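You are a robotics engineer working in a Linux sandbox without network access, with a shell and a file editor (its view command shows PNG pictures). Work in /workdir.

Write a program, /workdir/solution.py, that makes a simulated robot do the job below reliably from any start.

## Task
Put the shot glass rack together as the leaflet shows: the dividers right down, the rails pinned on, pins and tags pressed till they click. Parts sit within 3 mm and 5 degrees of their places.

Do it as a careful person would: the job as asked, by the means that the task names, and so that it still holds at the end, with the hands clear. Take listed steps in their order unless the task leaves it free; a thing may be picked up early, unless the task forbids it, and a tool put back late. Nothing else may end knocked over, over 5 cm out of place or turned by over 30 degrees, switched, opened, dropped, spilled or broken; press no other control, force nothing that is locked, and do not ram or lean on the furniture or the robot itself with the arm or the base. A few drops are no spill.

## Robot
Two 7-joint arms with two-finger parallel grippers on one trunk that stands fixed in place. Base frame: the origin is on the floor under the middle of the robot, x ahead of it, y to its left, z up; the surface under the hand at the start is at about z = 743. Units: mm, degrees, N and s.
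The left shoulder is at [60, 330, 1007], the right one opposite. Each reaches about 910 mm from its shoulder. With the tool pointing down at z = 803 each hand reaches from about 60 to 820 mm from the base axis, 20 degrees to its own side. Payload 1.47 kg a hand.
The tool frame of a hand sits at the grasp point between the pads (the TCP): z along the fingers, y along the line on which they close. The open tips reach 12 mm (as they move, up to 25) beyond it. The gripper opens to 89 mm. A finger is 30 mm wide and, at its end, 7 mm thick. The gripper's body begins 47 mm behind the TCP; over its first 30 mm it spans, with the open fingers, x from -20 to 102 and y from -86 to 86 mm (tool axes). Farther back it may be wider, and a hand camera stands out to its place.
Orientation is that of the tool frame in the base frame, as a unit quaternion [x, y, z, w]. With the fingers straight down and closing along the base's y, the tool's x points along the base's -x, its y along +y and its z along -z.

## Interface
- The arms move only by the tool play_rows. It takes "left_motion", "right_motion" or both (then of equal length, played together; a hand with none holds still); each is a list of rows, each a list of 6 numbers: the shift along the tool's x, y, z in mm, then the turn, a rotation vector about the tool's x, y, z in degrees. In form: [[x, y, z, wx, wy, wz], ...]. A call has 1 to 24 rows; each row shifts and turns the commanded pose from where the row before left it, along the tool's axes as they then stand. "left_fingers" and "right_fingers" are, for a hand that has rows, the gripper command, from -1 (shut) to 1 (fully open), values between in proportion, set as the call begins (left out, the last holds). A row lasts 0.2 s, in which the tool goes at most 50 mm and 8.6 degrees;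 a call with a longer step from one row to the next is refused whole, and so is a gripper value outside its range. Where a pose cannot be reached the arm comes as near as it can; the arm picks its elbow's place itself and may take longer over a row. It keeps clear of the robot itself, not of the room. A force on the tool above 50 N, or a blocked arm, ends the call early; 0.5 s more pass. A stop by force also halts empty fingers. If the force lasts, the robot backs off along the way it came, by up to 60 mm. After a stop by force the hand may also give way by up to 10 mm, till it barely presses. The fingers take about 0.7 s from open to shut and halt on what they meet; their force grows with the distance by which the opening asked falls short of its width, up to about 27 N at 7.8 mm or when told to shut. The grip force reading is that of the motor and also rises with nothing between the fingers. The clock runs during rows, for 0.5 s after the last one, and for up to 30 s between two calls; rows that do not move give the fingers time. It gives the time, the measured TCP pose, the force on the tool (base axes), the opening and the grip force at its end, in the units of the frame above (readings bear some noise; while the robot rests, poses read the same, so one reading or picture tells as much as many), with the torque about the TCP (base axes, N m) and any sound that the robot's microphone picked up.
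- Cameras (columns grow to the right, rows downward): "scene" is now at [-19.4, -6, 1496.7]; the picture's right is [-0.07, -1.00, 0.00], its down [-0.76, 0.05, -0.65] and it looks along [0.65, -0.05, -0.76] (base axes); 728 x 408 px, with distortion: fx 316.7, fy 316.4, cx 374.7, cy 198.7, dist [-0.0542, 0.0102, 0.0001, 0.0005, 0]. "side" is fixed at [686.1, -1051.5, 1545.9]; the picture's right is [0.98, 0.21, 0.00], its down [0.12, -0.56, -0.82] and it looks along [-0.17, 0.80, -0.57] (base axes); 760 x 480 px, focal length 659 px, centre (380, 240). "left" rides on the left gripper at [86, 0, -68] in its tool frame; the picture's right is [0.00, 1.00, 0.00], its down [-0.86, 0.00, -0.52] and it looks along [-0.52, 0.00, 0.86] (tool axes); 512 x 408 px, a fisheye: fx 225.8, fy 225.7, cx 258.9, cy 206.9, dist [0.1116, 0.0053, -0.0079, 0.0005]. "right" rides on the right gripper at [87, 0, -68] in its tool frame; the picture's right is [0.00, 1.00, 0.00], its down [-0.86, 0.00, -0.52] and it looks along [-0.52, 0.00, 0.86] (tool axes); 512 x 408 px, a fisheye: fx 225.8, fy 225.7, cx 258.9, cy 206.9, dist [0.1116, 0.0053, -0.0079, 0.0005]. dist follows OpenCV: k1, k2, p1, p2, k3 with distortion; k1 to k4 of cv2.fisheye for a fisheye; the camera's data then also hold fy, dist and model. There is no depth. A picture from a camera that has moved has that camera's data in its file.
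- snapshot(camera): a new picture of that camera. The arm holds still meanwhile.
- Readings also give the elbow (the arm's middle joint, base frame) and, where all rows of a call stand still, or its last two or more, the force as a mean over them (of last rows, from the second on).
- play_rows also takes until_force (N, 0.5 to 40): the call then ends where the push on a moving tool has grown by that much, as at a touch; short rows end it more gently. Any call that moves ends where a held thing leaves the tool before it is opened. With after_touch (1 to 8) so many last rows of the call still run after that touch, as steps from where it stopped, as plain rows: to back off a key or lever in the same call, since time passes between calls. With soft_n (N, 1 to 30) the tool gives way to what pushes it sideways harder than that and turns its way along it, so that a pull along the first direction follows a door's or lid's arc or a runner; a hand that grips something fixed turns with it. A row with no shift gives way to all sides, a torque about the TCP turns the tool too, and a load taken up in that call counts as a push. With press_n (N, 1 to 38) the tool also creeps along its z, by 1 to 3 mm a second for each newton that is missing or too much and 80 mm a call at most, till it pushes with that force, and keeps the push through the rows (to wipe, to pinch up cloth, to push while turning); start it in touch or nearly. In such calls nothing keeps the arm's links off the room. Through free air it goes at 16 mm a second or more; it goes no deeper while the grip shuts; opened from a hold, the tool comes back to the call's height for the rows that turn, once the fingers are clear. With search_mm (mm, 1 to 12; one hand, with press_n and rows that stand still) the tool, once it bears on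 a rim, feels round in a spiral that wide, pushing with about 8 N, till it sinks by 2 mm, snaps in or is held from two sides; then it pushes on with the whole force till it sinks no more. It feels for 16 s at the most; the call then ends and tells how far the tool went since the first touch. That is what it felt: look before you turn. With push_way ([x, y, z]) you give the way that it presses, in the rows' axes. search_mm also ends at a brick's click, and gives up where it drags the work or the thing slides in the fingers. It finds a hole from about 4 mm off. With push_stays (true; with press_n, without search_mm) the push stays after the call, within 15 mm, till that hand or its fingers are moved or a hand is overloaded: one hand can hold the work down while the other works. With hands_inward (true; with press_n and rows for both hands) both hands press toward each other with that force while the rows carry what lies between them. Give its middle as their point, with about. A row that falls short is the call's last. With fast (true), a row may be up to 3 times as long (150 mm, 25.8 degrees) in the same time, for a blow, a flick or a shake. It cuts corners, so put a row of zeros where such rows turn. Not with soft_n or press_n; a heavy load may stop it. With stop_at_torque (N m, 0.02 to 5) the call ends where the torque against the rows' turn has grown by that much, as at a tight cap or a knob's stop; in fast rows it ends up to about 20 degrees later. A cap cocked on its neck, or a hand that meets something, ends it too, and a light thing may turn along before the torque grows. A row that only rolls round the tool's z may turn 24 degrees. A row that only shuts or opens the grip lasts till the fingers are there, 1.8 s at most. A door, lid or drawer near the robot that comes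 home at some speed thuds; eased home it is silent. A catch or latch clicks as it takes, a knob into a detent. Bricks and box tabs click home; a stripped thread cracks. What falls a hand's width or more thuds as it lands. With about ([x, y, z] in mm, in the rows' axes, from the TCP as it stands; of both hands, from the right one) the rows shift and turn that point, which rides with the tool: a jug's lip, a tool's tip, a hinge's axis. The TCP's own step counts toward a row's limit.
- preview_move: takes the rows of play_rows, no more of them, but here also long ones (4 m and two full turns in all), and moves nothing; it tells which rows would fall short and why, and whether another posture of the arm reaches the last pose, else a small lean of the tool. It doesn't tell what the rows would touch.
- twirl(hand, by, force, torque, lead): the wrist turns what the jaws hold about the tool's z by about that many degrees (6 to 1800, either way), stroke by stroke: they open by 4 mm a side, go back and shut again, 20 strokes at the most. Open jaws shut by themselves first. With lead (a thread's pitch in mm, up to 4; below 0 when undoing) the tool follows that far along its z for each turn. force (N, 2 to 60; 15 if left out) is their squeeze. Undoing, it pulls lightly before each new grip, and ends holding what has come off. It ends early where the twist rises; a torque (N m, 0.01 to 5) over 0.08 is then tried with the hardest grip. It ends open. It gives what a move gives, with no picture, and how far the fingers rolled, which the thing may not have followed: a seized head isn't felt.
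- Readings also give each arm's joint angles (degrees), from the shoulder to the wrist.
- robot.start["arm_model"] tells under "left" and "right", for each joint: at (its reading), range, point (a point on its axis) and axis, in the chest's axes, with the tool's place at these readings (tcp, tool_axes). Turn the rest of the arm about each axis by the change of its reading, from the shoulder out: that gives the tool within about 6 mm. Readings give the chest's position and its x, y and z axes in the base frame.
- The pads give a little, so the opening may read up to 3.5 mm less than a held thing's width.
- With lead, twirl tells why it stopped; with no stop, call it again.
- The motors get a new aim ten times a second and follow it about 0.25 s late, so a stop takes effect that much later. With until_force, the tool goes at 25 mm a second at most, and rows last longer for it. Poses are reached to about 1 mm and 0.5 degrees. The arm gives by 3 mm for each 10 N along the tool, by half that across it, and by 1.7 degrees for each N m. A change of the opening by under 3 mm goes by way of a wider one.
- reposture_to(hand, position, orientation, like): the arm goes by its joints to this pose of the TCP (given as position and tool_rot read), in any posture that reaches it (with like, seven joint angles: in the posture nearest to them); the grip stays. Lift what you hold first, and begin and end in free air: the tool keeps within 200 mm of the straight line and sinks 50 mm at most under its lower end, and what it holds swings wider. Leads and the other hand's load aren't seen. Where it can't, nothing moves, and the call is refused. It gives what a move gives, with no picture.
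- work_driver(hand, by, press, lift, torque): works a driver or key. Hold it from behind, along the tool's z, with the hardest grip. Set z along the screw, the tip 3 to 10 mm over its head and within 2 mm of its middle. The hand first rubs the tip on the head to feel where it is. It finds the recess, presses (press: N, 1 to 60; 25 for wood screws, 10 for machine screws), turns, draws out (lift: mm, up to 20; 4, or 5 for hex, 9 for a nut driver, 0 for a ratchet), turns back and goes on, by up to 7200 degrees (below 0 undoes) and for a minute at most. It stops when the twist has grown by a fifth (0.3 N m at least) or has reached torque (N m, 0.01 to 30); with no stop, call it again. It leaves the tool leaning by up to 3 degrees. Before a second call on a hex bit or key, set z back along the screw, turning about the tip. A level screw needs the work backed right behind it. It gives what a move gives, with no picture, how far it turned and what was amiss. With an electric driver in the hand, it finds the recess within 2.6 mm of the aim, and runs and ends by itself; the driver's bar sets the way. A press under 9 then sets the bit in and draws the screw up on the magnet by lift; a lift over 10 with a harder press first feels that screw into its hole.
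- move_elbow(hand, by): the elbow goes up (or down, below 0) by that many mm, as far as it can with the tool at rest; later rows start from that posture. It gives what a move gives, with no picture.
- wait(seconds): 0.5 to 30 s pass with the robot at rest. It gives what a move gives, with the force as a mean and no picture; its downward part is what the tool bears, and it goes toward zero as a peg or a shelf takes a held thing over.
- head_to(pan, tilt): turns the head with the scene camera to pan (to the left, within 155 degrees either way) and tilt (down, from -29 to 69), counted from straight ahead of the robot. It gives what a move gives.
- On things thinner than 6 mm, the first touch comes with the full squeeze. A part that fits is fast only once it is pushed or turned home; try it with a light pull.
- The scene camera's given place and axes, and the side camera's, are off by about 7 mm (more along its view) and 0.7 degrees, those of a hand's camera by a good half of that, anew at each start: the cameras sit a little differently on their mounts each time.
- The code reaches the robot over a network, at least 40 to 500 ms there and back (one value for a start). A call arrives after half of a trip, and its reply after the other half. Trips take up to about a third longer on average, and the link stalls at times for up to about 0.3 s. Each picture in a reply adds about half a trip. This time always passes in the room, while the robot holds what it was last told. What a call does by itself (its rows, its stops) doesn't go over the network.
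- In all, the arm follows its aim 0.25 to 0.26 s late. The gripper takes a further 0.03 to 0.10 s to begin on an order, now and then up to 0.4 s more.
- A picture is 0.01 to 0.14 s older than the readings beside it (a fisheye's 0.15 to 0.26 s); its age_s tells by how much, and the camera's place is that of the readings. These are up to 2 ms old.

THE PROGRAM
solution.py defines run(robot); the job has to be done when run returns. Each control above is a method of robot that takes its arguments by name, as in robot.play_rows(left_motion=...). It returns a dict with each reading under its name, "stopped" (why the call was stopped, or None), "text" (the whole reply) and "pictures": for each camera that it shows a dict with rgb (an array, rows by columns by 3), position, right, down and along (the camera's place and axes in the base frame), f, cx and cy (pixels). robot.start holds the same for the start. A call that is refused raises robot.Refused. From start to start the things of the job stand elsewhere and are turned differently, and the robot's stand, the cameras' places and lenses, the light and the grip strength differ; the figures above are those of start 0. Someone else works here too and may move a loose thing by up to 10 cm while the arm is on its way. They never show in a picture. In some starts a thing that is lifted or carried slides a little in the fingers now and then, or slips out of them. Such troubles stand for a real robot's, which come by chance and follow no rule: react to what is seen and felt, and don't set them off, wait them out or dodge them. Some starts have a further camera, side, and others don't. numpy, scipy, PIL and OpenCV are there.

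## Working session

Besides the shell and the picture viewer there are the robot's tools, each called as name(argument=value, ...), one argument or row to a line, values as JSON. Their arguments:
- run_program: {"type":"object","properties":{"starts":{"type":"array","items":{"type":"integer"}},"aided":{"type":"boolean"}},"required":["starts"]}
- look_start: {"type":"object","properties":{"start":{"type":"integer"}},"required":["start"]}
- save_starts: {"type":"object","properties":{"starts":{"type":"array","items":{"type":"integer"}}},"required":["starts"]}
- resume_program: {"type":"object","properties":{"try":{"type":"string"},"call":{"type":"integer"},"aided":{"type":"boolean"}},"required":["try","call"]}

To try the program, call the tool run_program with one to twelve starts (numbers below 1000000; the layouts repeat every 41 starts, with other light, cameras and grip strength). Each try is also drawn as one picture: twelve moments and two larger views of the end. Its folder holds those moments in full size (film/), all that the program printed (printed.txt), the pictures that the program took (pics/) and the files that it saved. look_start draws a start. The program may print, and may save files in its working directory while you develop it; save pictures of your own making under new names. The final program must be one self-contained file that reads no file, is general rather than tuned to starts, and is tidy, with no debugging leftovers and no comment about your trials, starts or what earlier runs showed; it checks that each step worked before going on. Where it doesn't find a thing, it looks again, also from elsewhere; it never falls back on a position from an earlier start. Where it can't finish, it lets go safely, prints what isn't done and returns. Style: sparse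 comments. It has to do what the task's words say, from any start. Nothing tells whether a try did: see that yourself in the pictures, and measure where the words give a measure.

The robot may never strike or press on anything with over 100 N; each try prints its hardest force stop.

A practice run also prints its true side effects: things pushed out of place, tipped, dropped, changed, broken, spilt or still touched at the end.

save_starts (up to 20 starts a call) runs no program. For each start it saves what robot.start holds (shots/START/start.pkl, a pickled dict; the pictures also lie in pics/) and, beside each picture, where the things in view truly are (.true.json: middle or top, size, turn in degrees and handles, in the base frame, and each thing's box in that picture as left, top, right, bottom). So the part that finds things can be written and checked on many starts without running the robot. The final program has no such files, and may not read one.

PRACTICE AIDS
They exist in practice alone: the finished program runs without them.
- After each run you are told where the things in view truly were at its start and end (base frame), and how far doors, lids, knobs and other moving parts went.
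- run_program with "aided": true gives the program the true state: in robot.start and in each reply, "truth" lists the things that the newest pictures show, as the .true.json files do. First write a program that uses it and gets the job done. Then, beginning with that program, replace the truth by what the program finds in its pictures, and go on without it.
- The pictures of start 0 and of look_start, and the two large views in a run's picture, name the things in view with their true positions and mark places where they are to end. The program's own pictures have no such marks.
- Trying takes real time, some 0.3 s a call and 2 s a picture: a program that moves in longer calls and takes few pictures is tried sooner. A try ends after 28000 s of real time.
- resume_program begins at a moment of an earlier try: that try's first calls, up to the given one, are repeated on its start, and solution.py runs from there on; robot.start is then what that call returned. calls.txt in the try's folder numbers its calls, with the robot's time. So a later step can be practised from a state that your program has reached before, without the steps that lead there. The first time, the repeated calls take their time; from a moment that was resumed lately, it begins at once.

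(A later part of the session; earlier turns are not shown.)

run_program(
  starts=[36,38,39,40,3,33,23,47,48,49,50,51],
  aided=true,
)

```text
start 36: the program ran to its end; ended at 1053 s after 430 calls; force stops 0; side effects: none; picture: runs/016_start36/film.png
truly, at the start (base frame, mm): shot glass rack middle [651.0, 51.0, 773.0], turned 1.0 degrees; long divider middle [667.0, 217.0, 770.0], turned -7.0 degrees; long divider middle [669.0, 281.0, 770.0], turned 0.0 degrees; short divider middle [669.0, 317.0, 770.0], turned 0.0 degrees; short divider middle [669.0, 353.0, 770.0], turned 0.0 degrees; short divider middle [669.0, 389.0, 770.0], turned 0.0 degrees; top rail middle [668.0, -101.0, 749.0], turned 4.0 degrees; top rail middle [669.0, -157.0, 749.0], turned 0.0 degrees; push pin middle [531.0, -311.0, 749.0], turned 173.0 degrees; push pin middle [617.0, -303.0, 749.0], turned -150.0 degrees; push pin middle [659.0, -215.0, 763.0], turned -90.0 degrees; push pin middle [698.0, -196.0, 763.0], turned 114.0 degrees; rack tag middle [753.0, -196.0, 755.0], turned 98.0 degrees; rack tag middle [776.0, -327.0, 755.0], turned -118.0 degrees; drip dish middle [469.0, 665.0, 751.0], turned -90.0 degrees; barrel seal middle [479.0, 750.0, 753.0], turned -90.0 degrees
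truly, at the end (base frame, mm): shot glass rack middle [407.0, -1.0, 770.0], turned 91.0 degrees; long divider middle [377.0, -1.0, 772.0], turned -89.0 degrees; long divider middle [437.0, 0.0, 772.0], turned -89.0 degrees; short divider middle [407.0, 59.0, 772.0], turned -180.0 degrees; short divider middle [407.0, -1.0, 772.0], turned 1.0 degrees; short divider middle [407.0, -61.0, 772.0], turned 1.0 degrees; top rail middle [492.0, 0.0, 806.0], turned 91.0 degrees; top rail middle [323.0, -1.0, 806.0], turned 90.0 degrees; push pin middle [531.0, -311.0, 749.0], turned 173.0 degrees; push pin middle [617.0, -303.0, 749.0], turned -150.0 degrees; push pin middle [659.0, -215.0, 763.0], turned -90.0 degrees; push pin middle [698.0, -196.0, 763.0], turned 114.0 degrees; rack tag middle [753.0, -196.0, 755.0], turned 98.0 degrees; rack tag middle [776.0, -327.0, 755.0], turned -118.0 degrees; wide wash arm middle [554.0, -485.0, 756.0], turned -90.0 degrees; wash jet middle [624.0, -455.0, 750.0], turned -90.0 degrees
Trying again: the short divider slipped from the left hand.
The rack is together.
END calls 430 pics 87 clock 1053 real 1944 cpu 334

start 38: the program ran to its end; ended at 1507 s after 670 calls; force stops 0; side effects: none; picture: runs/016_start38/film.png
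truly, at the start (base frame, mm): shot glass rack middle [588.0, -3.0, 773.0], turned -92.0 degrees; long divider middle [619.0, 145.0, 770.0], turned 0.0 degrees; long divider middle [627.0, 181.0, 770.0], turned 0.0 degrees; short divider middle [619.0, 217.0, 770.0], turned 0.0 degrees; short divider middle [619.0, 253.0, 770.0], turned 0.0 degrees; short divider middle [619.0, 289.0, 770.0], turned 0.0 degrees; top rail middle [611.0, -200.0, 749.0], turned -6.0 degrees; top rail middle [617.0, -277.0, 749.0], turned 2.0 degrees; push pin middle [503.0, -401.0, 749.0], turned 113.0 degrees; push pin middle [549.0, -390.0, 747.0], turned -39.0 degrees; push pin middle [585.0, -357.0, 752.0], turned 16.0 degrees; push pin middle [648.0, -387.0, 749.0], turned 9.0 degrees; rack tag middle [773.0, -305.0, 755.0], turned -97.0 degrees; rack tag middle [721.0, -411.0, 755.0], turned -22.0 degrees; wash jet middle [574.0, -500.0, 750.0], turned -90.0 degrees; wash jet middle [626.0, -500.0, 750.0], turned -90.0 degrees
truly, at the end (base frame, mm): shot glass rack middle [361.0, -1.0, 770.0], turned -90.0 degrees; long divider middle [391.0, -1.0, 772.0], turned -90.0 degrees; long divider middle [331.0, -1.0, 772.0], turned -90.0 degrees; short divider middle [361.0, -61.0, 772.0], turned 0.0 degrees; short divider middle [361.0, -1.0, 772.0], turned 0.0 degrees; short divider middle [361.0, 59.0, 772.0], turned 0.0 degrees; top rail middle [276.0, -1.0, 806.0], turned -90.0 degrees; top rail middle [446.0, 0.0, 806.0], turned 90.0 degrees; push pin middle [503.0, -401.0, 749.0], turned 113.0 degrees; push pin middle [549.0, -390.0, 747.0], turned -39.0 degrees; push pin middle [585.0, -357.0, 752.0], turned 16.0 degrees; push pin middle [648.0, -387.0, 749.0], turned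 9.0 degrees; rack tag middle [773.0, -305.0, 755.0], turned -97.0 degrees; rack tag middle [721.0, -411.0, 755.0], turned -22.0 degrees; drip dish middle [419.0, 565.0, 751.0], turned -90.0 degrees; wide wash arm middle [504.0, -585.0, 756.0], turned -90.0 degrees
Trying again: the long divider slipped from the left hand.
Trying again: the short divider slipped from the left hand.
Trying again: the short divider slipped from the left hand.
Trying again: the rail slipped from the right hand.
Trying again: the rail slipped from the left hand.
Trying again: the grasp missed the rail.
Trying again: the grasp missed the rail.
The rack is together.
END calls 670 pics 143 clock 1507 real 2332 cpu 316

start 39: the program ran to its end; ended at 830 s after 419 calls; force stops 0; side effects: none; picture: runs/016_start39/film.png
truly, at the start (base frame, mm): shot glass rack middle [621.0, 3.0, 773.0], turned 9.0 degrees; long divider middle [604.0, 162.0, 770.0], turned 7.0 degrees; long divider middle [619.0, 231.0, 770.0], turned 0.0 degrees; short divider middle [619.0, 267.0, 770.0], turned 0.0 degrees; short divider middle [619.0, 303.0, 770.0], turned 0.0 degrees; short divider middle [619.0, 339.0, 770.0], turned 0.0 degrees; top rail middle [607.0, -149.0, 749.0], turned 4.0 degrees; top rail middle [608.0, -196.0, 749.0], turned 0.0 degrees; push pin middle [332.0, -224.0, 749.0], turned -131.0 degrees; push pin middle [549.0, -317.0, 752.0], turned 29.0 degrees; push pin middle [567.0, -368.0, 752.0], turned -72.0 degrees; push pin middle [637.0, -364.0, 749.0], turned 171.0 degrees; rack tag middle [696.0, -256.0, 758.0], turned 95.0 degrees; rack tag middle [631.0, -307.0, 755.0], turned 76.0 degrees; wash jet middle [574.0, -450.0, 750.0], turned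 -90.0 degrees; wash jet middle [626.0, -450.0, 750.0], turned -90.0 degrees
truly, at the end (base frame, mm): shot glass rack middle [358.0, 0.0, 770.0], turned 91.0 degrees; long divider middle [328.0, -1.0, 772.0], turned -89.0 degrees; long divider middle [388.0, 0.0, 772.0], turned -89.0 degrees; short divider middle [359.0, -60.0, 772.0], turned 1.0 degrees; short divider middle [357.0, 60.0, 772.0], turned 1.0 degrees; short divider middle [357.0, -1.0, 772.0], turned 1.0 degrees; top rail middle [273.0, -1.0, 806.0], turned -89.0 degrees; top rail middle [443.0, 1.0, 806.0], turned 91.0 degrees; push pin middle [332.0, -224.0, 749.0], turned -131.0 degrees; push pin middle [549.0, -317.0, 752.0], turned 29.0 degrees; push pin middle [567.0, -368.0, 752.0], turned -72.0 degrees; push pin middle [637.0, -364.0, 749.0], turned 171.0 degrees; rack tag middle [696.0, -256.0, 758.0], turned 95.0 degrees; rack tag middle [631.0, -307.0, 755.0], turned 76.0 degrees; wide wash arm middle [504.0, -535.0, 756.0], turned -90.0 degrees; wash jet middle [574.0, -450.0, 750.0], turned -90.0 degrees
Trying again: the long divider slipped from the left hand.
Trying again: the short divider slipped from the left hand.
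Trying again: the short divider slipped from the left hand.
Trying again: the rail slipped from the right hand.
The rack is together.
END calls 419 pics 78 clock 830 real 1382 cpu 114

start 40: the program ran to its end; ended at 745 s after 403 calls; force stops 0; side effects: none; picture: runs/016_start40/film.png
truly, at the start (base frame, mm): shot glass rack middle [588.0, 34.0, 773.0], turned -87.0 degrees; long divider middle [619.0, 195.0, 770.0], turned 0.0 degrees; long divider middle [619.0, 231.0, 770.0], turned 0.0 degrees; short divider middle [619.0, 267.0, 770.0], turned 0.0 degrees; short divider middle [619.0, 303.0, 770.0], turned 0.0 degrees; short divider middle [619.0, 339.0, 770.0], turned 0.0 degrees; top rail middle [624.0, -163.0, 749.0], turned 2.0 degrees; top rail middle [607.0, -205.0, 749.0], turned -1.0 degrees; push pin middle [486.0, -329.0, 752.0], turned 154.0 degrees; push pin middle [558.0, -342.0, 749.0], turned 74.0 degrees; push pin middle [611.0, -302.0, 752.0], turned -17.0 degrees; push pin middle [659.0, -265.0, 763.0], turned -90.0 degrees; rack tag middle [696.0, -246.0, 755.0], turned -6.0 degrees; rack tag middle [772.0, -252.0, 755.0], turned -76.0 degrees; wash jet middle [574.0, -450.0, 750.0], turned -90.0 degrees; wash jet middle [626.0, -450.0, 750.0], turned -90.0 degrees
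truly, at the end (base frame, mm): shot glass rack middle [360.0, 1.0, 770.0], turned -90.0 degrees; long divider middle [330.0, 1.0, 772.0], turned -90.0 degrees; long divider middle [390.0, 1.0, 772.0], turned -90.0 degrees; short divider middle [360.0, 60.0, 772.0], turned 0.0 degrees; short divider middle [360.0, -59.0, 772.0], turned 0.0 degrees; short divider middle [360.0, 1.0, 772.0], turned 0.0 degrees; top rail middle [445.0, 1.0, 806.0], turned 90.0 degrees; top rail middle [275.0, 1.0, 806.0], turned -90.0 degrees; push pin middle [486.0, -329.0, 752.0], turned 154.0 degrees; push pin middle [558.0, -342.0, 749.0], turned 74.0 degrees; push pin middle [611.0, -302.0, 752.0], turned -17.0 degrees; push pin middle [659.0, -265.0, 763.0], turned -90.0 degrees; rack tag middle [696.0, -246.0, 755.0], turned -6.0 degrees; rack tag middle [772.0, -252.0, 755.0], turned -76.0 degrees; wide wash arm middle [504.0, -535.0, 756.0], turned -90.0 degrees; wash jet middle [574.0, -450.0, 750.0], turned -90.0 degrees
Trying again: the long divider slipped from the left hand.
Trying again: the long divider slipped from the left hand.
Trying again: the rail slipped from the right hand.
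The rack is together.
END calls 403 pics 72 clock 745 real 1313 cpu 108

start 3: the program ran to its end; ended at 2242 s after 944 calls; force stops 1, the hardest at 50 N; side effects: none; picture: runs/016_start3/film.png
truly, at the start (base frame, mm): shot glass rack middle [583.0, -3.0, 773.0], turned 165.0 degrees; long divider middle [611.0, 141.0, 744.0], turned -9.0 degrees; long divider middle [619.0, 231.0, 770.0], turned 0.0 degrees; short divider middle [619.0, 267.0, 770.0], turned 0.0 degrees; short divider middle [619.0, 303.0, 770.0], turned 0.0 degrees; short divider middle [619.0, 339.0, 770.0], turned 0.0 degrees; top rail middle [617.0, -162.0, 749.0], turned -3.0 degrees; top rail middle [627.0, -221.0, 749.0], turned 4.0 degrees; push pin middle [482.0, -294.0, 752.0], turned -4.0 degrees; push pin middle [559.0, -265.0, 763.0], turned -90.0 degrees; push pin middle [568.0, -372.0, 752.0], turned -57.0 degrees; push pin middle [687.0, -368.0, 749.0], turned 164.0 degrees; rack tag middle [693.0, -275.0, 755.0], turned -26.0 degrees; rack tag middle [801.0, -313.0, 752.0], turned -99.0 degrees; wash jet middle [574.0, -450.0, 750.0], turned -90.0 degrees; wash jet middle [626.0, -450.0, 750.0], turned -90.0 degrees
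truly, at the end (base frame, mm): shot glass rack middle [363.0, 2.0, 770.0], turned 90.0 degrees; long divider middle [333.0, 2.0, 772.0], turned -90.0 degrees; long divider middle [393.0, 2.0, 772.0], turned -90.0 degrees; short divider middle [363.0, -58.0, 772.0], turned 0.0 degrees; short divider middle [363.0, 2.0, 772.0], turned 0.0 degrees; short divider middle [363.0, 62.0, 772.0], turned 0.0 degrees; top rail middle [448.0, 2.0, 806.0], turned 90.0 degrees; top rail middle [278.0, 1.0, 806.0], turned 90.0 degrees; push pin middle [482.0, -294.0, 752.0], turned -4.0 degrees; push pin middle [559.0, -265.0, 763.0], turned -90.0 degrees; push pin middle [568.0, -372.0, 752.0], turned -57.0 degrees; push pin middle [687.0, -368.0, 749.0], turned 164.0 degrees; rack tag middle [693.0, -275.0, 755.0], turned -26.0 degrees; rack tag middle [801.0, -313.0, 752.0], turned -99.0 degrees; wide wash arm middle [504.0, -535.0, 756.0], turned -90.0 degrees; wash jet middle [574.0, -450.0, 750.0], turned -90.0 degrees
Trying again: the long divider slipped from the left hand.
Trying again: the grasp missed the long divider.
Trying again: the grasp missed the long divider.
Trying again: the grasp missed the long divider.
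Trying again: the grasp missed the long divider.
Trying again: the long divider slipped from the left hand.
Trying again: the grasp missed the long divider.
Trying again: the grasp missed the long divider.
Trying again: the grasp missed the long divider.
Trying again: the grasp missed the long divider.
Trying again: the grasp missed the long divider.
Trying again: the grasp missed the long divider.
Trying again: the short divider slipped from the left hand.
Trying again: the short divider did not go in.
Trying again: the grasp missed the short divider.
Trying again: the left hand does not get to its place.
Trying again: the grasp missed the short divider.
Trying again: the grasp missed the short divider.
Trying again: the grasp missed the short divider.
Trying again: the grasp missed the short divider.
Trying again: the rail slipped from the right hand.
The rack is together.
END calls 944 pics 190 clock 2242 real 3797 cpu 926

start 33: the program ran to its end; ended at 881 s after 401 calls; force stops 0; side effects: none; picture: runs/016_start33/film.png
truly, at the start (base frame, mm): shot glass rack middle [677.0, -77.0, 773.0], turned 90.0 degrees; long divider middle [669.0, 95.0, 770.0], turned 0.0 degrees; long divider middle [669.0, 131.0, 770.0], turned 0.0 degrees; short divider middle [669.0, 167.0, 770.0], turned 0.0 degrees; short divider middle [669.0, 203.0, 770.0], turned 0.0 degrees; short divider middle [669.0, 239.0, 770.0], turned 0.0 degrees; top rail middle [661.0, -258.0, 749.0], turned 2.0 degrees; top rail middle [669.0, -307.0, 749.0], turned 0.0 degrees; push pin middle [415.0, -329.0, 749.0], turned 82.0 degrees; push pin middle [603.0, -476.0, 752.0], turned -64.0 degrees; push pin middle [647.0, -391.0, 752.0], turned 84.0 degrees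; push pin middle [703.0, -408.0, 752.0], turned -86.0 degrees; rack tag middle [774.0, -355.0, 759.0], turned -90.0 degrees; rack tag middle [742.0, -445.0, 752.0], turned 22.0 degrees; drip dish middle [469.0, 515.0, 751.0], turned -90.0 degrees; barrel seal middle [479.0, 600.0, 753.0], turned -90.0 degrees
truly, at the end (base frame, mm): shot glass rack middle [411.0, -1.0, 770.0], turned 90.0 degrees; long divider middle [669.0, 9.0, 770.0], turned 1.0 degrees; long divider middle [669.0, 131.0, 770.0], turned 0.0 degrees; short divider middle [669.0, 167.0, 770.0], turned 0.0 degrees; short divider middle [669.0, 203.0, 770.0], turned 0.0 degrees; short divider middle [669.0, 239.0, 770.0], turned 0.0 degrees; top rail middle [661.0, -258.0, 749.0], turned 2.0 degrees; top rail middle [669.0, -307.0, 749.0], turned 0.0 degrees; push pin middle [415.0, -329.0, 749.0], turned 82.0 degrees; push pin middle [603.0, -476.0, 752.0], turned -64.0 degrees; push pin middle [647.0, -391.0, 752.0], turned 84.0 degrees; push pin middle [703.0, -408.0, 752.0], turned -86.0 degrees; rack tag middle [774.0, -355.0, 759.0], turned -90.0 degrees; rack tag middle [742.0, -445.0, 752.0], turned 22.0 degrees; drip dish middle [469.0, 515.0, 751.0], turned -90.0 degrees; barrel seal middle [479.0, 600.0, 753.0], turned -90.0 degrees
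Trying again: the long divider in the left hand is not clear.
Trying again: the long divider in the left hand is not clear.
Trying again: the long divider in the left hand is not clear.
Trying again: the long divider in the left hand is not clear.
Trying again: the long divider in the left hand is not clear.
Trying again: the long divider in the left hand is not clear.
Trying again: the long divider in the left hand is not clear.
Trying again: the long divider in the left hand is not clear.
Trying again: the long divider in the left hand is not clear.
Trying again: the long divider in the left hand is not clear.
Trying again: the long divider in the left hand is not clear.
Trying again: the long divider in the left hand is not clear.
Not finished: a step keeps failing. Not done: 2 x long divider, 3 x short divider, 2 x rail, 4 x pin, 2 x tag.
END calls 401 pics 93 clock 881 real 1645 cpu 261

start 23: the program ran to its end; ended at 1233 s after 609 calls; force stops 0; side effects: none; picture: runs/016_start23/film.png
truly, at the start (base frame, mm): shot glass rack middle [589.0, 139.0, 773.0], turned 19.0 degrees; long divider middle [619.0, 295.0, 770.0], turned 0.0 degrees; long divider middle [619.0, 331.0, 770.0], turned 0.0 degrees; short divider middle [619.0, 367.0, 770.0], turned 0.0 degrees; short divider middle [619.0, 403.0, 770.0], turned 0.0 degrees; short divider middle [619.0, 439.0, 770.0], turned 0.0 degrees; top rail middle [624.0, -37.0, 749.0], turned -8.0 degrees; top rail middle [606.0, -89.0, 749.0], turned 0.0 degrees; push pin middle [434.0, -142.0, 747.0], turned -96.0 degrees; push pin middle [536.0, -249.0, 749.0], turned 166.0 degrees; push pin middle [612.0, -247.0, 747.0], turned -169.0 degrees; push pin middle [664.0, -205.0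, 752.0], turned 95.0 degrees; rack tag middle [733.0, -215.0, 755.0], turned 137.0 degrees; rack tag middle [768.0, -251.0, 752.0], turned -67.0 degrees; wash jet middle [574.0, -350.0, 750.0], turned -90.0 degrees; wash jet middle [626.0, -350.0, 750.0], turned -90.0 degrees
truly, at the end (base frame, mm): shot glass rack middle [359.0, 49.0, 770.0], turned 90.0 degrees; long divider middle [390.0, 49.0, 772.0], turned -90.0 degrees; long divider middle [329.0, 49.0, 772.0], turned -90.0 degrees; short divider middle [360.0, 49.0, 772.0], turned 0.0 degrees; short divider middle [360.0, 109.0, 772.0], turned 0.0 degrees; short divider middle [360.0, -11.0, 772.0], turned 0.0 degrees; top rail middle [443.0, 50.0, 806.0], turned 90.0 degrees; top rail middle [274.0, 49.0, 806.0], turned 90.0 degrees; push pin middle [434.0, -142.0, 747.0], turned -96.0 degrees; push pin middle [536.0, -249.0, 749.0], turned 166.0 degrees; push pin middle [612.0, -247.0, 747.0], turned -169.0 degrees; push pin middle [664.0, -205.0, 752.0], turned 95.0 degrees; rack tag middle [733.0, -215.0, 755.0], turned 137.0 degrees; rack tag middle [768.0, -251.0, 752.0], turned -67.0 degrees; wide wash arm middle [504.0, -435.0, 756.0], turned -90.0 degrees; wash jet middle [574.0, -405.0, 750.0], turned -90.0 degrees
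Trying again: the long divider slipped from the left hand.
Trying again: the grasp missed the long divider.
Trying again: the grasp missed the long divider.
Trying again: the grasp missed the long divider.
Trying again: the grasp missed the long divider.
Trying again: the grasp missed the long divider.
Trying again: the long divider slipped from the left hand.
Trying again: the short divider slipped from the left hand.
Trying again: the grasp missed the short divider.
Trying again: the short divider slipped from the left hand.
Trying again: the rail slipped from the right hand.
Trying again: the rail slipped from the right hand.
The rack is together.
END calls 609 pics 115 clock 1233 real 2112 cpu 277

start 47: the program ran to its end; ended at 1185 s after 548 calls; force stops 0; side effects: none; picture: runs/016_start47/film.png
truly, at the start (base frame, mm): shot glass rack middle [595.0, 12.0, 773.0], turned -162.0 degrees; long divider middle [636.0, 180.0, 770.0], turned 0.0 degrees; long divider middle [619.0, 231.0, 770.0], turned 0.0 degrees; short divider middle [619.0, 267.0, 770.0], turned 0.0 degrees; short divider middle [619.0, 303.0, 770.0], turned 0.0 degrees; short divider middle [619.0, 339.0, 770.0], turned 0.0 degrees; top rail middle [631.0, -163.0, 749.0], turned 1.0 degrees; top rail middle [619.0, -207.0, 749.0], turned 0.0 degrees; push pin middle [543.0, -231.0, 750.0], turned -3.0 degrees; push pin middle [517.0, -316.0, 752.0], turned 28.0 degrees; push pin middle [581.0, -338.0, 749.0], turned 30.0 degrees; push pin middle [659.0, -265.0, 763.0], turned -90.0 degrees; rack tag middle [800.0, -222.0, 752.0], turned 116.0 degrees; rack tag middle [663.0, -322.0, 755.0], turned -124.0 degrees; wash jet middle [574.0, -450.0, 750.0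], turned -90.0 degrees
truly, at the end (base frame, mm): shot glass rack middle [359.0, 3.0, 770.0], turned -90.0 degrees; long divider middle [328.0, 3.0, 772.0], turned -90.0 degrees; long divider middle [389.0, 3.0, 772.0], turned -90.0 degrees; short divider middle [358.0, 63.0, 772.0], turned 0.0 degrees; short divider middle [359.0, 3.0, 772.0], turned 0.0 degrees; short divider middle [359.0, -57.0, 772.0], turned 0.0 degrees; top rail middle [445.0, 1.0, 806.0], turned -90.0 degrees; top rail middle [274.0, 2.0, 806.0], turned 90.0 degrees; push pin middle [543.0, -232.0, 750.0], turned -41.0 degrees; push pin middle [517.0, -316.0, 752.0], turned 28.0 degrees; push pin middle [581.0, -338.0, 749.0], turned 30.0 degrees; push pin middle [659.0, -265.0, 763.0], turned -90.0 degrees; rack tag middle [800.0, -222.0, 752.0], turned 116.0 degrees; rack tag middle [663.0, -322.0, 755.0], turned -124.0 degrees; wide wash arm middle [504.0, -535.0, 756.0], turned -90.0 degrees; wash jet middle [574.0, -450.0, 750.0], turned -90.0 degrees
Trying again: the long divider slipped from the left hand.
Trying again: the short divider slipped from the left hand.
Trying again: the short divider slipped from the left hand.
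Trying again: the short divider slipped from the left hand.
Trying again: the rail slipped from the right hand.
Trying again: the rail slipped from the right hand.
Trying again: the right hand does not get to its place.
Trying again: the right hand does not get to its place.
Trying again: the rail slipped from the right hand.
The rack is together.
END calls 548 pics 100 clock 1184 real 1927 cpu 243

start 48: the program ran to its end; ended at 965 s after 489 calls; force stops 0; side effects: none; picture: runs/016_start48/film.png
truly, at the start (base frame, mm): shot glass rack middle [619.0, 117.0, 773.0], turned -73.0 degrees; long divider middle [619.0, 295.0, 770.0], turned 0.0 degrees; long divider middle [619.0, 331.0, 770.0], turned 0.0 degrees; short divider middle [619.0, 367.0, 770.0], turned 0.0 degrees; short divider middle [662.0, 402.0, 771.0], turned 8.0 degrees; short divider middle [619.0, 439.0, 770.0], turned 0.0 degrees; top rail middle [619.0, -55.0, 749.0], turned 0.0 degrees; top rail middle [621.0, -126.0, 749.0], turned -1.0 degrees; push pin middle [498.0, -240.0, 749.0], turned 134.0 degrees; push pin middle [534.0, -241.0, 749.0], turned -4.0 degrees; push pin middle [577.0, -190.0, 752.0], turned -78.0 degrees; push pin middle [658.0, -251.0, 749.0], turned 179.0 degrees; rack tag middle [753.0, -191.0, 755.0], turned -98.0 degrees; rack tag middle [768.0, -251.0, 745.0], turned 85.0 degrees; wash jet middle [574.0, -350.0, 750.0], turned -90.0 degrees; wash jet middle [626.0, -350.0, 750.0], turned -90.0 degrees
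truly, at the end (base frame, mm): shot glass rack middle [359.0, 1.0, 770.0], turned -89.0 degrees; long divider middle [329.0, 1.0, 772.0], turned -89.0 degrees; long divider middle [389.0, 1.0, 772.0], turned -89.0 degrees; short divider middle [360.0, -59.0, 772.0], turned 1.0 degrees; short divider middle [359.0, 61.0, 772.0], turned 1.0 degrees; short divider middle [359.0, 1.0, 772.0], turned 1.0 degrees; top rail middle [275.0, 1.0, 806.0], turned 91.0 degrees; top rail middle [444.0, 3.0, 806.0], turned 90.0 degrees; push pin middle [498.0, -240.0, 749.0], turned 134.0 degrees; push pin middle [534.0, -241.0, 749.0], turned -4.0 degrees; push pin middle [577.0, -190.0, 752.0], turned -78.0 degrees; push pin middle [658.0, -251.0, 749.0], turned 179.0 degrees; rack tag middle [753.0, -191.0, 755.0], turned -98.0 degrees; rack tag middle [768.0, -251.0, 745.0], turned 85.0 degrees; wide wash arm middle [504.0, -435.0, 756.0], turned -90.0 degrees; wash jet middle [574.0, -405.0, 750.0], turned -90.0 degrees
Trying again: the long divider slipped from the left hand.
Trying again: the long divider slipped from the left hand.
Trying again: the short divider slipped from the left hand.
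Trying again: the short divider slipped from the left hand.
Trying again: the rail slipped from the right hand.
Trying again: the rail slipped from the right hand.
Trying again: the rail slipped from the right hand.
The rack is together.
END calls 489 pics 92 clock 965 real 1616 cpu 146

start 49: the program ran to its end; ended at 763 s after 413 calls; force stops 0; side effects: none; picture: runs/016_start49/film.png
truly, at the start (base frame, mm): shot glass rack middle [584.0, 9.0, 773.0], turned 77.0 degrees; long divider middle [619.0, 195.0, 770.0], turned 0.0 degrees; long divider middle [619.0, 231.0, 770.0], turned 0.0 degrees; short divider middle [619.0, 267.0, 770.0], turned 0.0 degrees; short divider middle [619.0, 303.0, 770.0], turned 0.0 degrees; short divider middle [619.0, 339.0, 770.0], turned 0.0 degrees; top rail middle [619.0, -155.0, 749.0], turned 0.0 degrees; top rail middle [619.0, -207.0, 749.0], turned 0.0 degrees; push pin middle [519.0, -291.0, 752.0], turned 76.0 degrees; push pin middle [558.0, -234.0, 754.0], turned -7.0 degrees; push pin middle [602.0, -288.0, 752.0], turned -82.0 degrees; push pin middle [664.0, -375.0, 752.0], turned -10.0 degrees; rack tag middle [816.0, -303.0, 752.0], turned 146.0 degrees; rack tag middle [738.0, -343.0, 745.0], turned -119.0 degrees
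truly, at the end (base frame, mm): shot glass rack middle [357.0, -1.0, 770.0], turned 90.0 degrees; long divider middle [327.0, -1.0, 772.0], turned -90.0 degrees; long divider middle [387.0, -1.0, 772.0], turned -90.0 degrees; short divider middle [358.0, -62.0, 772.0], turned 0.0 degrees; short divider middle [357.0, 59.0, 772.0], turned 0.0 degrees; short divider middle [357.0, -1.0, 772.0], turned 0.0 degrees; top rail middle [272.0, -2.0, 806.0], turned 90.0 degrees; top rail middle [442.0, 0.0, 806.0], turned 90.0 degrees; push pin middle [519.0, -291.0, 752.0], turned 76.0 degrees; push pin middle [557.0, -231.0, 752.0], turned 0.0 degrees; push pin middle [602.0, -288.0, 752.0], turned -82.0 degrees; push pin middle [664.0, -375.0, 752.0], turned -10.0 degrees; rack tag middle [816.0, -303.0, 752.0], turned 146.0 degrees; rack tag middle [738.0, -343.0, 745.0], turned -119.0 degrees; wide wash arm middle [504.0, -535.0, 756.0], turned -90.0 degrees; wash jet middle [574.0, -450.0, 750.0], turned -90.0 degrees
Trying again: the long divider slipped from the left hand.
Trying again: the short divider slipped from the left hand.
Trying again: the short divider slipped from the left hand.
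Trying again: the rail slipped from the right hand.
The rack is together.
END calls 413 pics 80 clock 763 real 1331 cpu 101

start 50: the program ran to its end; ended at 6364 s after 1784 calls; force stops 0; side effects: none; picture: runs/016_start50/film.png
truly, at the start (base frame, mm): shot glass rack middle [652.0, 32.0, 773.0], turned 98.0 degrees; long divider middle [619.0, 195.0, 770.0], turned 0.0 degrees; long divider middle [619.0, 231.0, 770.0], turned 0.0 degrees; short divider middle [619.0, 267.0, 770.0], turned 0.0 degrees; short divider middle [619.0, 303.0, 770.0], turned 0.0 degrees; short divider middle [619.0, 339.0, 770.0], turned 0.0 degrees; top rail middle [624.0, -154.0, 749.0], turned -1.0 degrees; top rail middle [613.0, -231.0, 749.0], turned -4.0 degrees; push pin middle [508.0, -284.0, 763.0], turned -134.0 degrees; push pin middle [571.0, -347.0, 747.0], turned 179.0 degrees; push pin middle [661.0, -303.0, 752.0], turned 42.0 degrees; push pin middle [681.0, -361.0, 749.0], turned 167.0 degrees; rack tag middle [862.0, -289.0, 752.0], turned 127.0 degrees; rack tag middle [864.0, -234.0, 752.0], turned -152.0 degrees; wash jet middle [574.0, -450.0, 750.0], turned -90.0 degrees; wash jet middle [626.0, -450.0, 750.0], turned -90.0 degrees
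truly, at the end (base frame, mm): shot glass rack middle [485.0, -26.0, 773.0], turned 113.0 degrees; long divider middle [512.0, -13.0, 775.0], turned 113.0 degrees; long divider middle [458.0, -42.0, 778.0], turned -51.0 degrees; short divider middle [619.0, 267.0, 770.0], turned 0.0 degrees; short divider middle [619.0, 303.0, 770.0], turned 0.0 degrees; short divider middle [619.0, 339.0, 770.0], turned 0.0 degrees; top rail middle [627.0, -160.0, 749.0], turned 2.0 degrees; top rail middle [613.0, -231.0, 749.0], turned -4.0 degrees; push pin middle [508.0, -284.0, 763.0], turned -134.0 degrees; push pin middle [571.0, -347.0, 747.0], turned 179.0 degrees; push pin middle [661.0, -303.0, 752.0], turned 42.0 degrees; push pin middle [681.0, -361.0, 749.0], turned 167.0 degrees; rack tag middle [862.0, -289.0, 752.0], turned 127.0 degrees; rack tag middle [864.0, -234.0, 752.0], turned -152.0 degrees; wide wash arm middle [504.0, -535.0, 756.0], turned -90.0 degrees; wash jet middle [574.0, -450.0, 750.0], turned -90.0 degrees
Trying again: the long divider slipped from the left hand.
Trying again: the long divider did not go in.
Trying again: the long divider did not go in.
Trying again: the long divider did not go in.
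Trying again: the long divider did not go in.
Trying again: the long divider did not go in.
Trying again: the long divider did not go in.
Trying again: the long divider slipped from the left hand.
solution.py:692: RuntimeWarning: divide by zero encountered in log
  light = np.log(sample(view.channel("light"), view.project(points))).mean(2)
Trying again: the long divider cannot be grasped where it was seen.
Trying again: the long divider cannot be grasped where it was seen.
Trying again: the long divider cannot be grasped where it was seen.
Not finished: no long divider is to be found. Not done: 1 x long divider, 3 x short divider, 2 x rail, 4 x pin, 2 x tag.
END calls 1784 pics 456 clock 6364 real 10350 cpu 4463

start 51: the program ran to its end; ended at 1513 s after 707 calls; force stops 0; side effects: none; picture: runs/016_start51/film.png
truly, at the start (base frame, mm): shot glass rack middle [598.0, 1.0, 773.0], turned -88.0 degrees; long divider middle [609.0, 186.0, 770.0], turned 9.0 degrees; long divider middle [619.0, 231.0, 770.0], turned 0.0 degrees; short divider middle [619.0, 267.0, 770.0], turned 0.0 degrees; short divider middle [619.0, 303.0, 770.0], turned 0.0 degrees; short divider middle [619.0, 339.0, 770.0], turned 0.0 degrees; top rail middle [610.0, -157.0, 749.0], turned -1.0 degrees; top rail middle [609.0, -215.0, 749.0], turned 1.0 degrees; push pin middle [435.0, -312.0, 747.0], turned -14.0 degrees; push pin middle [597.0, -349.0, 747.0], turned 98.0 degrees; push pin middle [579.0, -298.0, 752.0], turned 85.0 degrees; push pin middle [712.0, -342.0, 748.0], turned -162.0 degrees; rack tag middle [724.0, -255.0, 759.0], turned -90.0 degrees; rack tag middle [779.0, -238.0, 755.0], turned -51.0 degrees; wash jet middle [574.0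, -450.0, 750.0], turned -90.0 degrees
truly, at the end (base frame, mm): shot glass rack middle [357.0, -3.0, 770.0], turned -90.0 degrees; long divider middle [327.0, -3.0, 772.0], turned -90.0 degrees; long divider middle [387.0, -3.0, 772.0], turned -90.0 degrees; short divider middle [357.0, -63.0, 772.0], turned 0.0 degrees; short divider middle [358.0, 57.0, 772.0], turned 0.0 degrees; short divider middle [358.0, -3.0, 772.0], turned 0.0 degrees; top rail middle [440.0, -4.0, 806.0], turned 91.0 degrees; top rail middle [588.0, -11.0, 749.0], turned -88.0 degrees; push pin middle [435.0, -312.0, 747.0], turned -14.0 degrees; push pin middle [597.0, -351.0, 747.0], turned 98.0 degrees; push pin middle [579.0, -298.0, 752.0], turned 85.0 degrees; push pin middle [712.0, -342.0, 748.0], turned -162.0 degrees; rack tag middle [724.0, -255.0, 759.0], turned -90.0 degrees; rack tag middle [779.0, -238.0, 755.0], turned -51.0 degrees; wide wash arm middle [504.0, -535.0, 756.0], turned -90.0 degrees; wash jet middle [574.0, -450.0, 750.0], turned -90.0 degrees
Trying again: the long divider slipped from the left hand.
Trying again: the short divider slipped from the left hand.
Trying again: the short divider slipped from the left hand.
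Trying again: the grasp missed the short divider.
Trying again: the grasp missed the short divider.
Trying again: the grasp missed the short divider.
Trying again: the grasp missed the short divider.
Trying again: the grasp missed the short divider.
Trying again: the rail slipped from the right hand.
Trying again: the right hand does not get to its place.
Trying again: the right hand does not get to its place.
Trying again: the right hand does not get to its place.
Trying again: the right hand does not get to its place.
Trying again: the right hand does not get to its place.
Trying again: the right hand does not get to its place.
Trying again: the right hand does not get to its place.
Trying again: the right hand does not get to its place.
Trying again: the right hand does not get to its place.
Trying again: the right hand does not get to its place.
Trying again: the right hand does not get to its place.
Not finished: a step keeps failing. Not done: 2 x rail, 4 x pin, 2 x tag.
END calls 707 pics 133 clock 1512 real 2320 cpu 255
```

```bash
cd /workdir; cat > tools/d2.sh <<'E'
#!/bin/bash
# d2.sh run fromcall tocall width
awk -v a=$2 -v b=$3 '{ if (match($0,/#[0-9]+/)) n=substr($0,RSTART+1,RLENGTH-1)+0; if (n>=a && n<=b) print }' /workdir/runs/$1/debug.txt | grep -v "park\|\. preview\| watch " | sed 's/stopped in row.*snap/SNAP/; s/stopped in row[^:]*: the force on the tool changed.*//; s/ p[0-9]* [0-9]*s\]/]/; s/  */ /g' | cut -c1-${4:-150}
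E
chmod +x tools/d2.sh; tools/d2.sh 016_start3 100 420 130 | grep -v "locate_rack\|FILL\|search" | head -90
```

```text
[#101] check_rack rack q0.82 [359.7 0.1 740. ] yaw 89.7 tilt 0.0 | err [-0. 0. -0.] y90 t0 moved [ 0.2 -0.3 -0. -0. -0. -0.1] 0s
[#101] choose long divider [617.8 231. 770.6] left FIT w 3 gap 19 aside 0 lean 0 yaw 180 cost 3.8
[#105] recheck long divider q0.75 [617.9 230.7 770.7] yaw -0.1 tilt 0.3 | err [-1. -0. 1.] y0 t0 moved [ 0.1 -0.3 0. -0. -0. 0. ] 
[#109] feel left True rest [-0.3 0.9 1.7] F [-0.2, 0.2, -0.2]
[#110] feel left True rest [ 0. -1.5 -0.3] F [1.0, -0.4, -0.4]
[#115] picked True gap 2.7
[#119] DROP long divider [555. 168.5 879.6]
[#121] PRINT Trying again: the long divider slipped from the left hand.
[#121] choose long divider [611.1 141.2 746. ] left PASS w 54 gap 70 aside 0 lean 1 yaw 171 cost 8.0
[#124] recheck long divider q0.73 [611. 141.2 745.9] yaw 170.7 tilt 90.8 | err [-0. 0. 2.] y-9 t90 moved [-0.1 -0. -0.1 0. -0.1 -0
[#127] feel left True rest [2.1 1. 0.2] F [-0.7, -0.8, -0.1]
[#128] feel left True rest [-0.8 -0.4 -0.4] F [-1.9, 0.7, 3.0]
[#143] long divider q0.65 [601.8 143. 745.4] yaw 170.6 tilt 89.6 | err [-9. 2. 1.] y-9 t90
[#143] long divider q0.53 [612.1 144. 758.1] yaw -9.3 tilt 61.9 | err [ 1. 3. 14.] y-9 t90
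[#143] take_stock long divider q0.54 [612. 143.8 757.9] yaw -9.3 tilt 62.8 | err [ 1. 3. 14.] y-9 t90 moved [-0.1 -0.2 0.1 0.8 -0.
[#143] PRINT Trying again: the grasp missed the long divider.
[#143] choose long divider [601.8 143. 745.4] left PASS w 54 gap 70 aside 0 lean 0 yaw 171 cost 10.9
[#147] recheck long divider q0.65 [602.3 142.7 745.4] yaw 170.6 tilt 89.7 | err [-9. 2. 1.] y-9 t90 moved [ 0.5 -0.3 -0. -0. 0.1 -
[#149] feel left True rest [-1.8 -0.3 -0.2] F [1.1, 1.0, 1.4]
 . #150 left [631.6, 138.0, 766.2] F [-0.3, -0.3, 1.4] gap 70.1 
[#150] feel left False rest [ 0.3 -0.3 -7.4] F [-0.3, -0.3, 1.4]
 . #151 left [634.8, 137.6, 774.0] F [-0.3, 1.3, 3.5] gap 12.8 stopped in row 2 (left hand): the force on the tool passed its limi
[#164] long divider q0.64 [559.4 154.3 752.7] yaw 162.8 tilt 90.9 | err [0. 0. 6.] y-17 t90
[#164] long divider q0.49 [607.7 124.1 770.6] yaw 170.8 tilt 18.3 | err [ -3. -17. 27.] y-9 t90
[#164] take_stock long divider q0.49 [607.8 124. 770.8] yaw 170.7 tilt 18.4 | err [ -3. -17. 27.] y-9 t90 moved [-0.1 0.1 0.2 0. 0
[#164] PRINT Trying again: the grasp missed the long divider.
[#164] choose long divider [559.4 154.3 752.7] left PASS w 54 gap 70 aside 0 lean 1 yaw 163 cost 8.9
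[#167] recheck long divider q0.66 [560. 154.4 752.5] yaw 163.1 tilt 91.0 | err [1. 0. 6.] y-17 t90 moved [ 0.6 0.1 -0.1 -0.1 0.1 0
[#170] feel left True rest [-0.3 1.1 0. ] F [0.0, -0.2, 0.0]
[#171] feel left True rest [-0.1 -0. 0. ] F [0.7, -0.7, -1.4]
[#184] long divider q0.70 [610.3 141.3 745.7] yaw 170.8 tilt 90.3 | err [-1. 0. 2.] y-9 t90
[#184] long divider q0.57 [563.3 152.5 752.9] yaw -18.0 tilt 88.0 | err [ 3. -1. 6.] y-18 t90
[#184] take_stock long divider q0.68 [560.4 153.5 749. ] yaw -18.2 tilt 89.7 | err [ 0. -1. 2.] y-18 t90 moved [-3.1 3.8 -0.1 -1.7
[#184] PRINT Trying again: the grasp missed the long divider.
[#184] choose long divider [610.3 141.3 745.7] left PASS w 54 gap 70 aside 0 lean 15 yaw 171 cost 17.0
[#188] recheck long divider q0.73 [611.3 141. 745.7] yaw 170.7 tilt 90.2 | err [0. 0. 2.] y-9 t90 moved [ 1. -0.2 -0.1 0.1 0.2 -0.
[#190] feel left True rest [0.8 0.9 0.4] F [-1.3, -0.4, -0.3]
 . #191 left [646.0, 134.2, 767.9] F [-0.2, -0.6, 1.2] gap 69.7 
[#191] feel left False rest [-1.2 1.4 -6.8] F [-0.2, -0.6, 1.2]
[#207] long divider q0.80 [610.8 149.4 745.5] yaw -6.3 tilt 89.8 | err [-0. 0. 1.] y-6 t90
[#207] long divider q0.77 [554.9 126.1 770.4] yaw 173.8 tilt 0.2 | err [ 7. -1. 0.] y-6 t0
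[#207] PRINT Trying again: the grasp missed the long divider.
[#207] choose long divider [554.9 126.1 770.4] left FIT w 3 gap 19 aside 0 lean 0 yaw 174 cost 3.1
[#211] recheck long divider q0.76 [555. 125.1 770.4] yaw 173.7 tilt 0.6 | err [ 7. -2. 0.] y-6 t0 moved [ 0.1 -1.1 0. -0.6 0.1 -0.
[#213] feel left True rest [ 0.3 0.1 -2. ] F [0.0, 0.3, 0.1]
[#214] feel left True rest [-0.1 -0.5 -0.8] F [0.3, -0.3, 0.4]
[#219] picked True gap 3.1
[#226] measure_load long divider q0.81 [389. 6.1 851.4] yaw 89.6 tilt 0.5 | err [-1. -2. -1.] y-90 t0 moved [-5.6 0.6 0.6 -0.4 -0.
[#230] feel left True rest [ 0.4 -0.8 -0. ] F [-0.1, -0.9, -0.2]
[#231] feel left True rest [0.3 0. 0.2] F [0.1, 0.8, -0.7]
 . #232 left [391.2, -6.6, 804.9] F [-1.3, 0.6, 1.3] gap 3.1 
[#232] feel left False rest [-1.1 0.6 -5.8] F [-1.3, 0.6, 1.3]
[#236] misplacement long divider q0.77 [391.4 0.9 772.4] yaw 89.8 tilt 0.1 | err [-1. -0. 0.] y-90 t0 moved [-0. -0.3 0.4 -0.1 -0.
[#236] choose long divider [610.8 149.4 745.5] left PASS w 54 gap 70 aside 0 lean 0 yaw 174 cost 14.1
[#239] recheck long divider q0.85 [611. 148.9 745.6] yaw -6.2 tilt 89.9 | err [-0. -0. 2.] y-6 t90 moved [ 0.2 -0.5 0.1 0.1 0.1 0.
[#242] feel left True rest [ 0.5 1.1 -0.5] F [1.0, -0.1, -0.5]
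 . #243 left [639.6, 146.2, 761.9] F [-0.5, -0.8, -0.7] gap 69.8 
[#243] feel left False rest [ 1.2 -0.5 -3.2] F [-0.5, -0.8, -0.7]
[#248] picked True gap 54.0
[#248] pass_on left
[#250] DROP long divider [614.3 103.1 881. ]
 . #251 left [614.6, 103.4, 881.5] F [-1.0, -0.1, 0.6] gap 62.2 thud
[#252] PRINT Trying again: the long divider slipped from the left hand.
[#261] long divider q0.84 [588.4 104.4 746.6] yaw -8.9 tilt 89.2 | err [-1. -1. 3.] y-9 t90
[#261] choose long divider [588.4 104.4 746.6] left PASS w 54 gap 70 aside 0 lean 1 yaw 171 cost 7.3
[#265] recheck long divider q0.90 [588.3 104.2 746.4] yaw -8.9 tilt 89.2 | err [-1. -1. 2.] y-9 t90 moved [-0.2 -0.2 -0.2 -0. 0.2 
[#267] feel left True rest [-0.3 -0.7 -0.7] F [0.2, 0.5, -0.5]
[#268] feel left True rest [-0.6 0.5 0. ] F [0.3, 0.5, -0.2]
[#281] long divider q0.85 [588.4 103.6 746.2] yaw -9.0 tilt 89.4 | err [-1. -0. 2.] y-9 t90
[#281] PRINT Trying again: the grasp missed the long divider.
[#281] choose long divider [588.4 103.6 746.2] left PASS w 54 gap 70 aside 0 lean 1 yaw 171 cost 7.5
[#285] recheck long divider q0.87 [589.1 103.3 746.2] yaw -9.0 tilt 89.4 | err [ 0. -1. 2.] y-9 t90 moved [ 0.7 -0.3 0.1 0.1 0.1 0
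[#287] feel left True rest [1.3 2.1 0.4] F [-0.4, -0.3, 0.0]
[#288] feel left True rest [-0.9 -1. -0.2] F [0.5, 0.1, -0.2]
[#301] long divider q0.85 [588.6 103.5 746.3] yaw -8.9 tilt 89.4 | err [-0. -1. 2.] y-9 t90
[#301] PRINT Trying again: the grasp missed the long divider.
[#301] choose long divider [588.6 103.5 746.3] left PASS w 54 gap 70 aside 0 lean 1 yaw 171 cost 11.8
[#305] recheck long divider q0.90 [588. 103.3 746.2] yaw -8.9 tilt 89.3 | err [-1. -1. 2.] y-9 t90 moved [-0.6 -0.2 -0. -0. 0. -0.
[#308] feel left True rest [0.4 0. 0.1] F [0.4, -0.7, -1.2]
[#309] feel left True rest [-0.2 0.1 0.1] F [-0.4, -0.1, 1.3]
[#322] long divider q0.84 [588.7 102.7 746.2] yaw -9.0 tilt 89.7 | err [-0. -0. 2.] y-9 t90
[#322] PRINT Trying again: the grasp missed the long divider.
[#322] choose long divider [588.7 102.7 746.2] left PASS w 54 gap 70 aside 0 lean 0 yaw 171 cost 12.0
[#326] recheck long divider q0.86 [588.9 102.1 746.1] yaw -9.0 tilt 89.8 | err [-0. -1. 2.] y-9 t90 moved [ 0.2 -0.6 -0.1 0. -0.1 
[#329] feel left True rest [ 1.2 0.8 -0.4] F [-0.3, 0.7, 0.0]
[#330] feel left True rest [-0.2 0.2 -0.2] F [0.5, 0.5, -0.1]
[#343] long divider q0.85 [588.6 101.6 746.2] yaw -9.0 tilt 89.4 | err [-0. -0. 2.] y-9 t90
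[#343] PRINT Trying again: the grasp missed the long divider.
[#343] choose long divider [588.6 101.6 746.2] left PASS w 54 gap 70 aside 0 lean 1 yaw 171 cost 16.3
[#347] recheck long divider q0.89 [588.2 101.3 746.1] yaw -9.1 tilt 89.4 | err [-1. -1. 2.] y-9 t90 moved [-0.4 -0.4 -0.1 0. 0.1 -
```

```bash
cd /workdir && for r in 23 51 38 3; do echo == $r; tools/d2.sh 016_start$r $([ $r = 3 ] && echo 450 || echo 0) 2000 135 | grep -v "locate_rack\|FILL\|search\|^ \. \|take_stock" | grep -B6 "grasp missed" | grep "choose\|recheck\|feel" | awk '/choose/{c=$0} /recheck/{print c; print $0} /feel/{f=$0; if(++k%2==0) print f}' | head -18; done
```

```text
== 23
[#115] choose long divider [620.6 330.7 770.4] left FIT w 3 gap 19 aside 0 lean 0 yaw 180 cost 4.1
[#118] recheck long divider q0.79 [620.6 333.8 770.4] yaw -0.1 tilt 0.4 | err [2. 2. 0.] y0 t4 moved [ 0. 3.2 -0. -0.1 -0. -0.1] 0s
[#115] choose long divider [620.6 330.7 770.4] left FIT w 3 gap 19 aside 0 lean 0 yaw 180 cost 4.1
[#136] recheck long divider q0.85 [617.9 312.9 780.1] yaw 179.8 tilt 48.6 | err [-1. -0. 1.] y0 t44 moved [-0.4 -1. 0.1 0.1 0.2 -0.3] 0
[#138] feel left True rest [-0.2 0.4 0.4] F [-0.4, -0.3, 0.3]
[#140] feel left True rest [-0.2 0.3 -0.8] F [-0.3, -0.6, 0.0]
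[#157] choose long divider [619.3 333.4 770.3] left FIT w 3 gap 19 aside 0 lean 1 yaw 180 cost 3.7
[#161] recheck long divider q0.81 [619.8 333.3 770.3] yaw -0.1 tilt 1.2 | err [1. 1. 0.] y0 t4 moved [ 0.5 -0.1 -0. 0.1 -0.1 -0.1] 0s
[#157] choose long divider [619.3 333.4 770.3] left FIT w 3 gap 19 aside 0 lean 1 yaw 180 cost 3.7
[#178] recheck long divider q0.85 [619.7 313.2 779.9] yaw 179.8 tilt 49.2 | err [-1. 0. 1.] y0 t44 moved [-0.5 -0.7 0.2 0.1 -0.1 -0.2] 
[#180] feel left True rest [-1. 0.2 0.2] F [0.2, 0.2, 0.3]
[#182] feel left True rest [ 0.7 0.1 -0.8] F [1.4, 1.1, -0.1]
[#197] choose long divider [618.6 329.3 770.9] left FIT w 3 gap 13 aside 0 lean 2 yaw -180 cost 4.7
[#201] recheck long divider q0.90 [617.6 330. 770.9] yaw -0.0 tilt 0.8 | err [-1. -0. 1.] y0 t0 moved [-1. 0.6 0. 0.8 -0. -0.1] 0s
[#402] choose short divider [625.3 368.7 763.1] left PASS w 54 gap 70 aside 0 lean 2 yaw 168 cost 7.6
[#406] recheck short divider q0.81 [625.1 369. 763.1] yaw 167.8 tilt 88.4 | err [0. 0. 1.] y-12 t90 moved [-0.2 0.4 -0. 0.1 -0. -0.1] 0
[#408] feel left True rest [ 0.3 -0.1 0.1] F [0.6, 0.2, 0.3]
== 51
[#297] choose short divider [552.5 -42.5 745.8] left PASS w 54 gap 70 aside 0 lean 1 yaw -136 cost 7.4
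[#301] recheck short divider q0.85 [552.7 -42.3 745.6] yaw -136.2 tilt 88.6 | err [1. 1. 2.] y-136 t90 moved [ 0.2 0.2 -0.2 -0. -0. -0.
[#306] feel left False rest [-0.1 0.3 -3.5] F [-0.8, 0.0, 1.0]
[#322] choose short divider [547.6 -38.3 745.3] right PASS w 54 gap 70 aside 0 lean 1 yaw -135 cost 7.7
[#325] recheck short divider q0.82 [548. -38.4 745.3] yaw -135.1 tilt 88.8 | err [1. 1. 1.] y-135 t90 moved [ 0.4 -0. 0. -0.2 0. -0.1] 
[#328] feel right False rest [-0.3 0.2 -6.8] F [-1.0, 0.1, 0.7]
[#341] choose short divider [602.4 -8.6 745.2] left PASS w 54 gap 70 aside 0 lean 1 yaw -136 cost 7.6
[#345] recheck short divider q0.85 [602.2 -8.7 745.1] yaw -136.3 tilt 88.6 | err [0. 0. 1.] y-136 t90 moved [-0.3 -0.1 -0.1 -0.1 0.1 -0
[#349] feel left False rest [-0.7 0.4 -3.6] F [-0.1, -0.1, 0.5]
[#364] choose short divider [591.8 0.1 745.3] left PASS w 54 gap 70 aside 0 lean 1 yaw -134 cost 9.5
[#369] recheck short divider q0.86 [591.8 -0.1 745.2] yaw -134.1 tilt 88.8 | err [-0. -0. 1.] y-134 t90 moved [-0. -0.2 -0.1 -0.1 0. -0
[#372] feel left False rest [-1. 0.6 -3.9] F [0.3, -0.5, 1.6]
[#387] choose short divider [578.3 12.2 745.4] right PASS w 54 gap 70 aside 0 lean 1 yaw -133 cost 9.3
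[#390] recheck short divider q0.92 [578.5 12. 745.2] yaw -132.8 tilt 89.3 | err [0. 1. 1.] y-133 t90 moved [ 0.1 -0.2 -0.2 -0.1 0. -0. 
[#393] feel right False rest [ 0.9 -0.5 -3.9] F [-0.3, -0.1, 1.5]
== 38
[#498] choose rail [542.5 210.3 763.2] left PASS w 12 gap 28 aside 0 lean 13 yaw 163 cost 8.6
[#501] recheck rail q0.68 [543.1 209. 763.2] yaw 162.0 tilt 80.5 | err [ 1. -4. -1.] y-18 t9 moved [ 0.6 -1.4 -0. -0. -0.1 -0.2] 0s
[#619] choose rail [543. 209.2 762.3] left PASS w 12 gap 28 aside 0 lean 8 yaw 162 cost 10.4
[#622] recheck rail q0.69 [543.4 208. 762.2] yaw 162.2 tilt 87.3 | err [ 0. -4. -2.] y-18 t9 moved [ 0.4 -1.3 -0.1 -0.1 -0.3 0. ] 0s
[#625] feel left True rest [ 0.3 -0.7 1.5] F [-0.9, -0.5, 0.1]
== 3
[#537] choose short divider [409.7 -11.4 802.3] left PASS w 54 gap 70 aside 0 lean 2 yaw -4 cost 7.2
[#540] recheck short divider q0.87 [409.5 -11.1 802.1] yaw -4.0 tilt 88.5 | err [-1. -0. 1.] y-4 t90 moved [-0.2 0.3 -0.2 0.1 -0.1 -0.1
[#545] feel left True rest [-1.1 0.5 -0.2] F [-0.1, -0.8, 0.2]
[#710] choose short divider [408.2 -27. 802.2] left PASS w 54 gap 70 aside 0 lean 2 yaw 11 cost 8.0
[#715] recheck short divider q0.87 [407.9 -27.1 802.1] yaw -169.4 tilt 92.2 | err [-1. -0. 1.] y11 t90 moved [-0.3 -0.1 -0.1 -0. -0.1 -
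[#718] feel left True rest [-0.4 -1.4 -0.4] F [0.2, -1.1, -0.1]
[#733] choose short divider [411.8 -27.8 802. ] right PASS w 54 gap 70 aside 0 lean 2 yaw -175 cost 7.9
[#737] recheck short divider q0.83 [412.2 -27.6 802. ] yaw -175.2 tilt 91.9 | err [ 0. -1. 1.] y5 t90 moved [ 0.4 0.2 -0.1 -0. 0. -0. ]
[#740] feel right True rest [-0.6 -0.2 -1. ] F [-0.3, 0.4, -0.1]
[#753] choose short divider [411.5 -27.2 801.9] right PASS w 54 gap 70 aside 0 lean 2 yaw -171 cost 9.9
[#757] recheck short divider q0.80 [412. -27.2 801.8] yaw 8.5 tilt 91.8 | err [ 0. -0. 1.] y9 t90 moved [ 0.5 0. -0.1 0. 0.1 -0.1] 0s
[#760] feel right True rest [-0.2 -0.8 -0.6] F [0.0, 0.2, -0.3]
[#773] choose short divider [408.9 14.1 801.8] left PASS w 54 gap 70 aside 0 lean 1 yaw -172 cost 7.6
[#778] recheck short divider q0.84 [409.3 13.9 801.7] yaw -172.2 tilt 91.2 | err [ 0. -0. 1.] y8 t90 moved [ 0.4 -0.3 -0.1 0.1 -0. -0. 
[#782] feel left True rest [-0.8 -0.8 -2. ] F [0.2, -0.4, 0.7]
```

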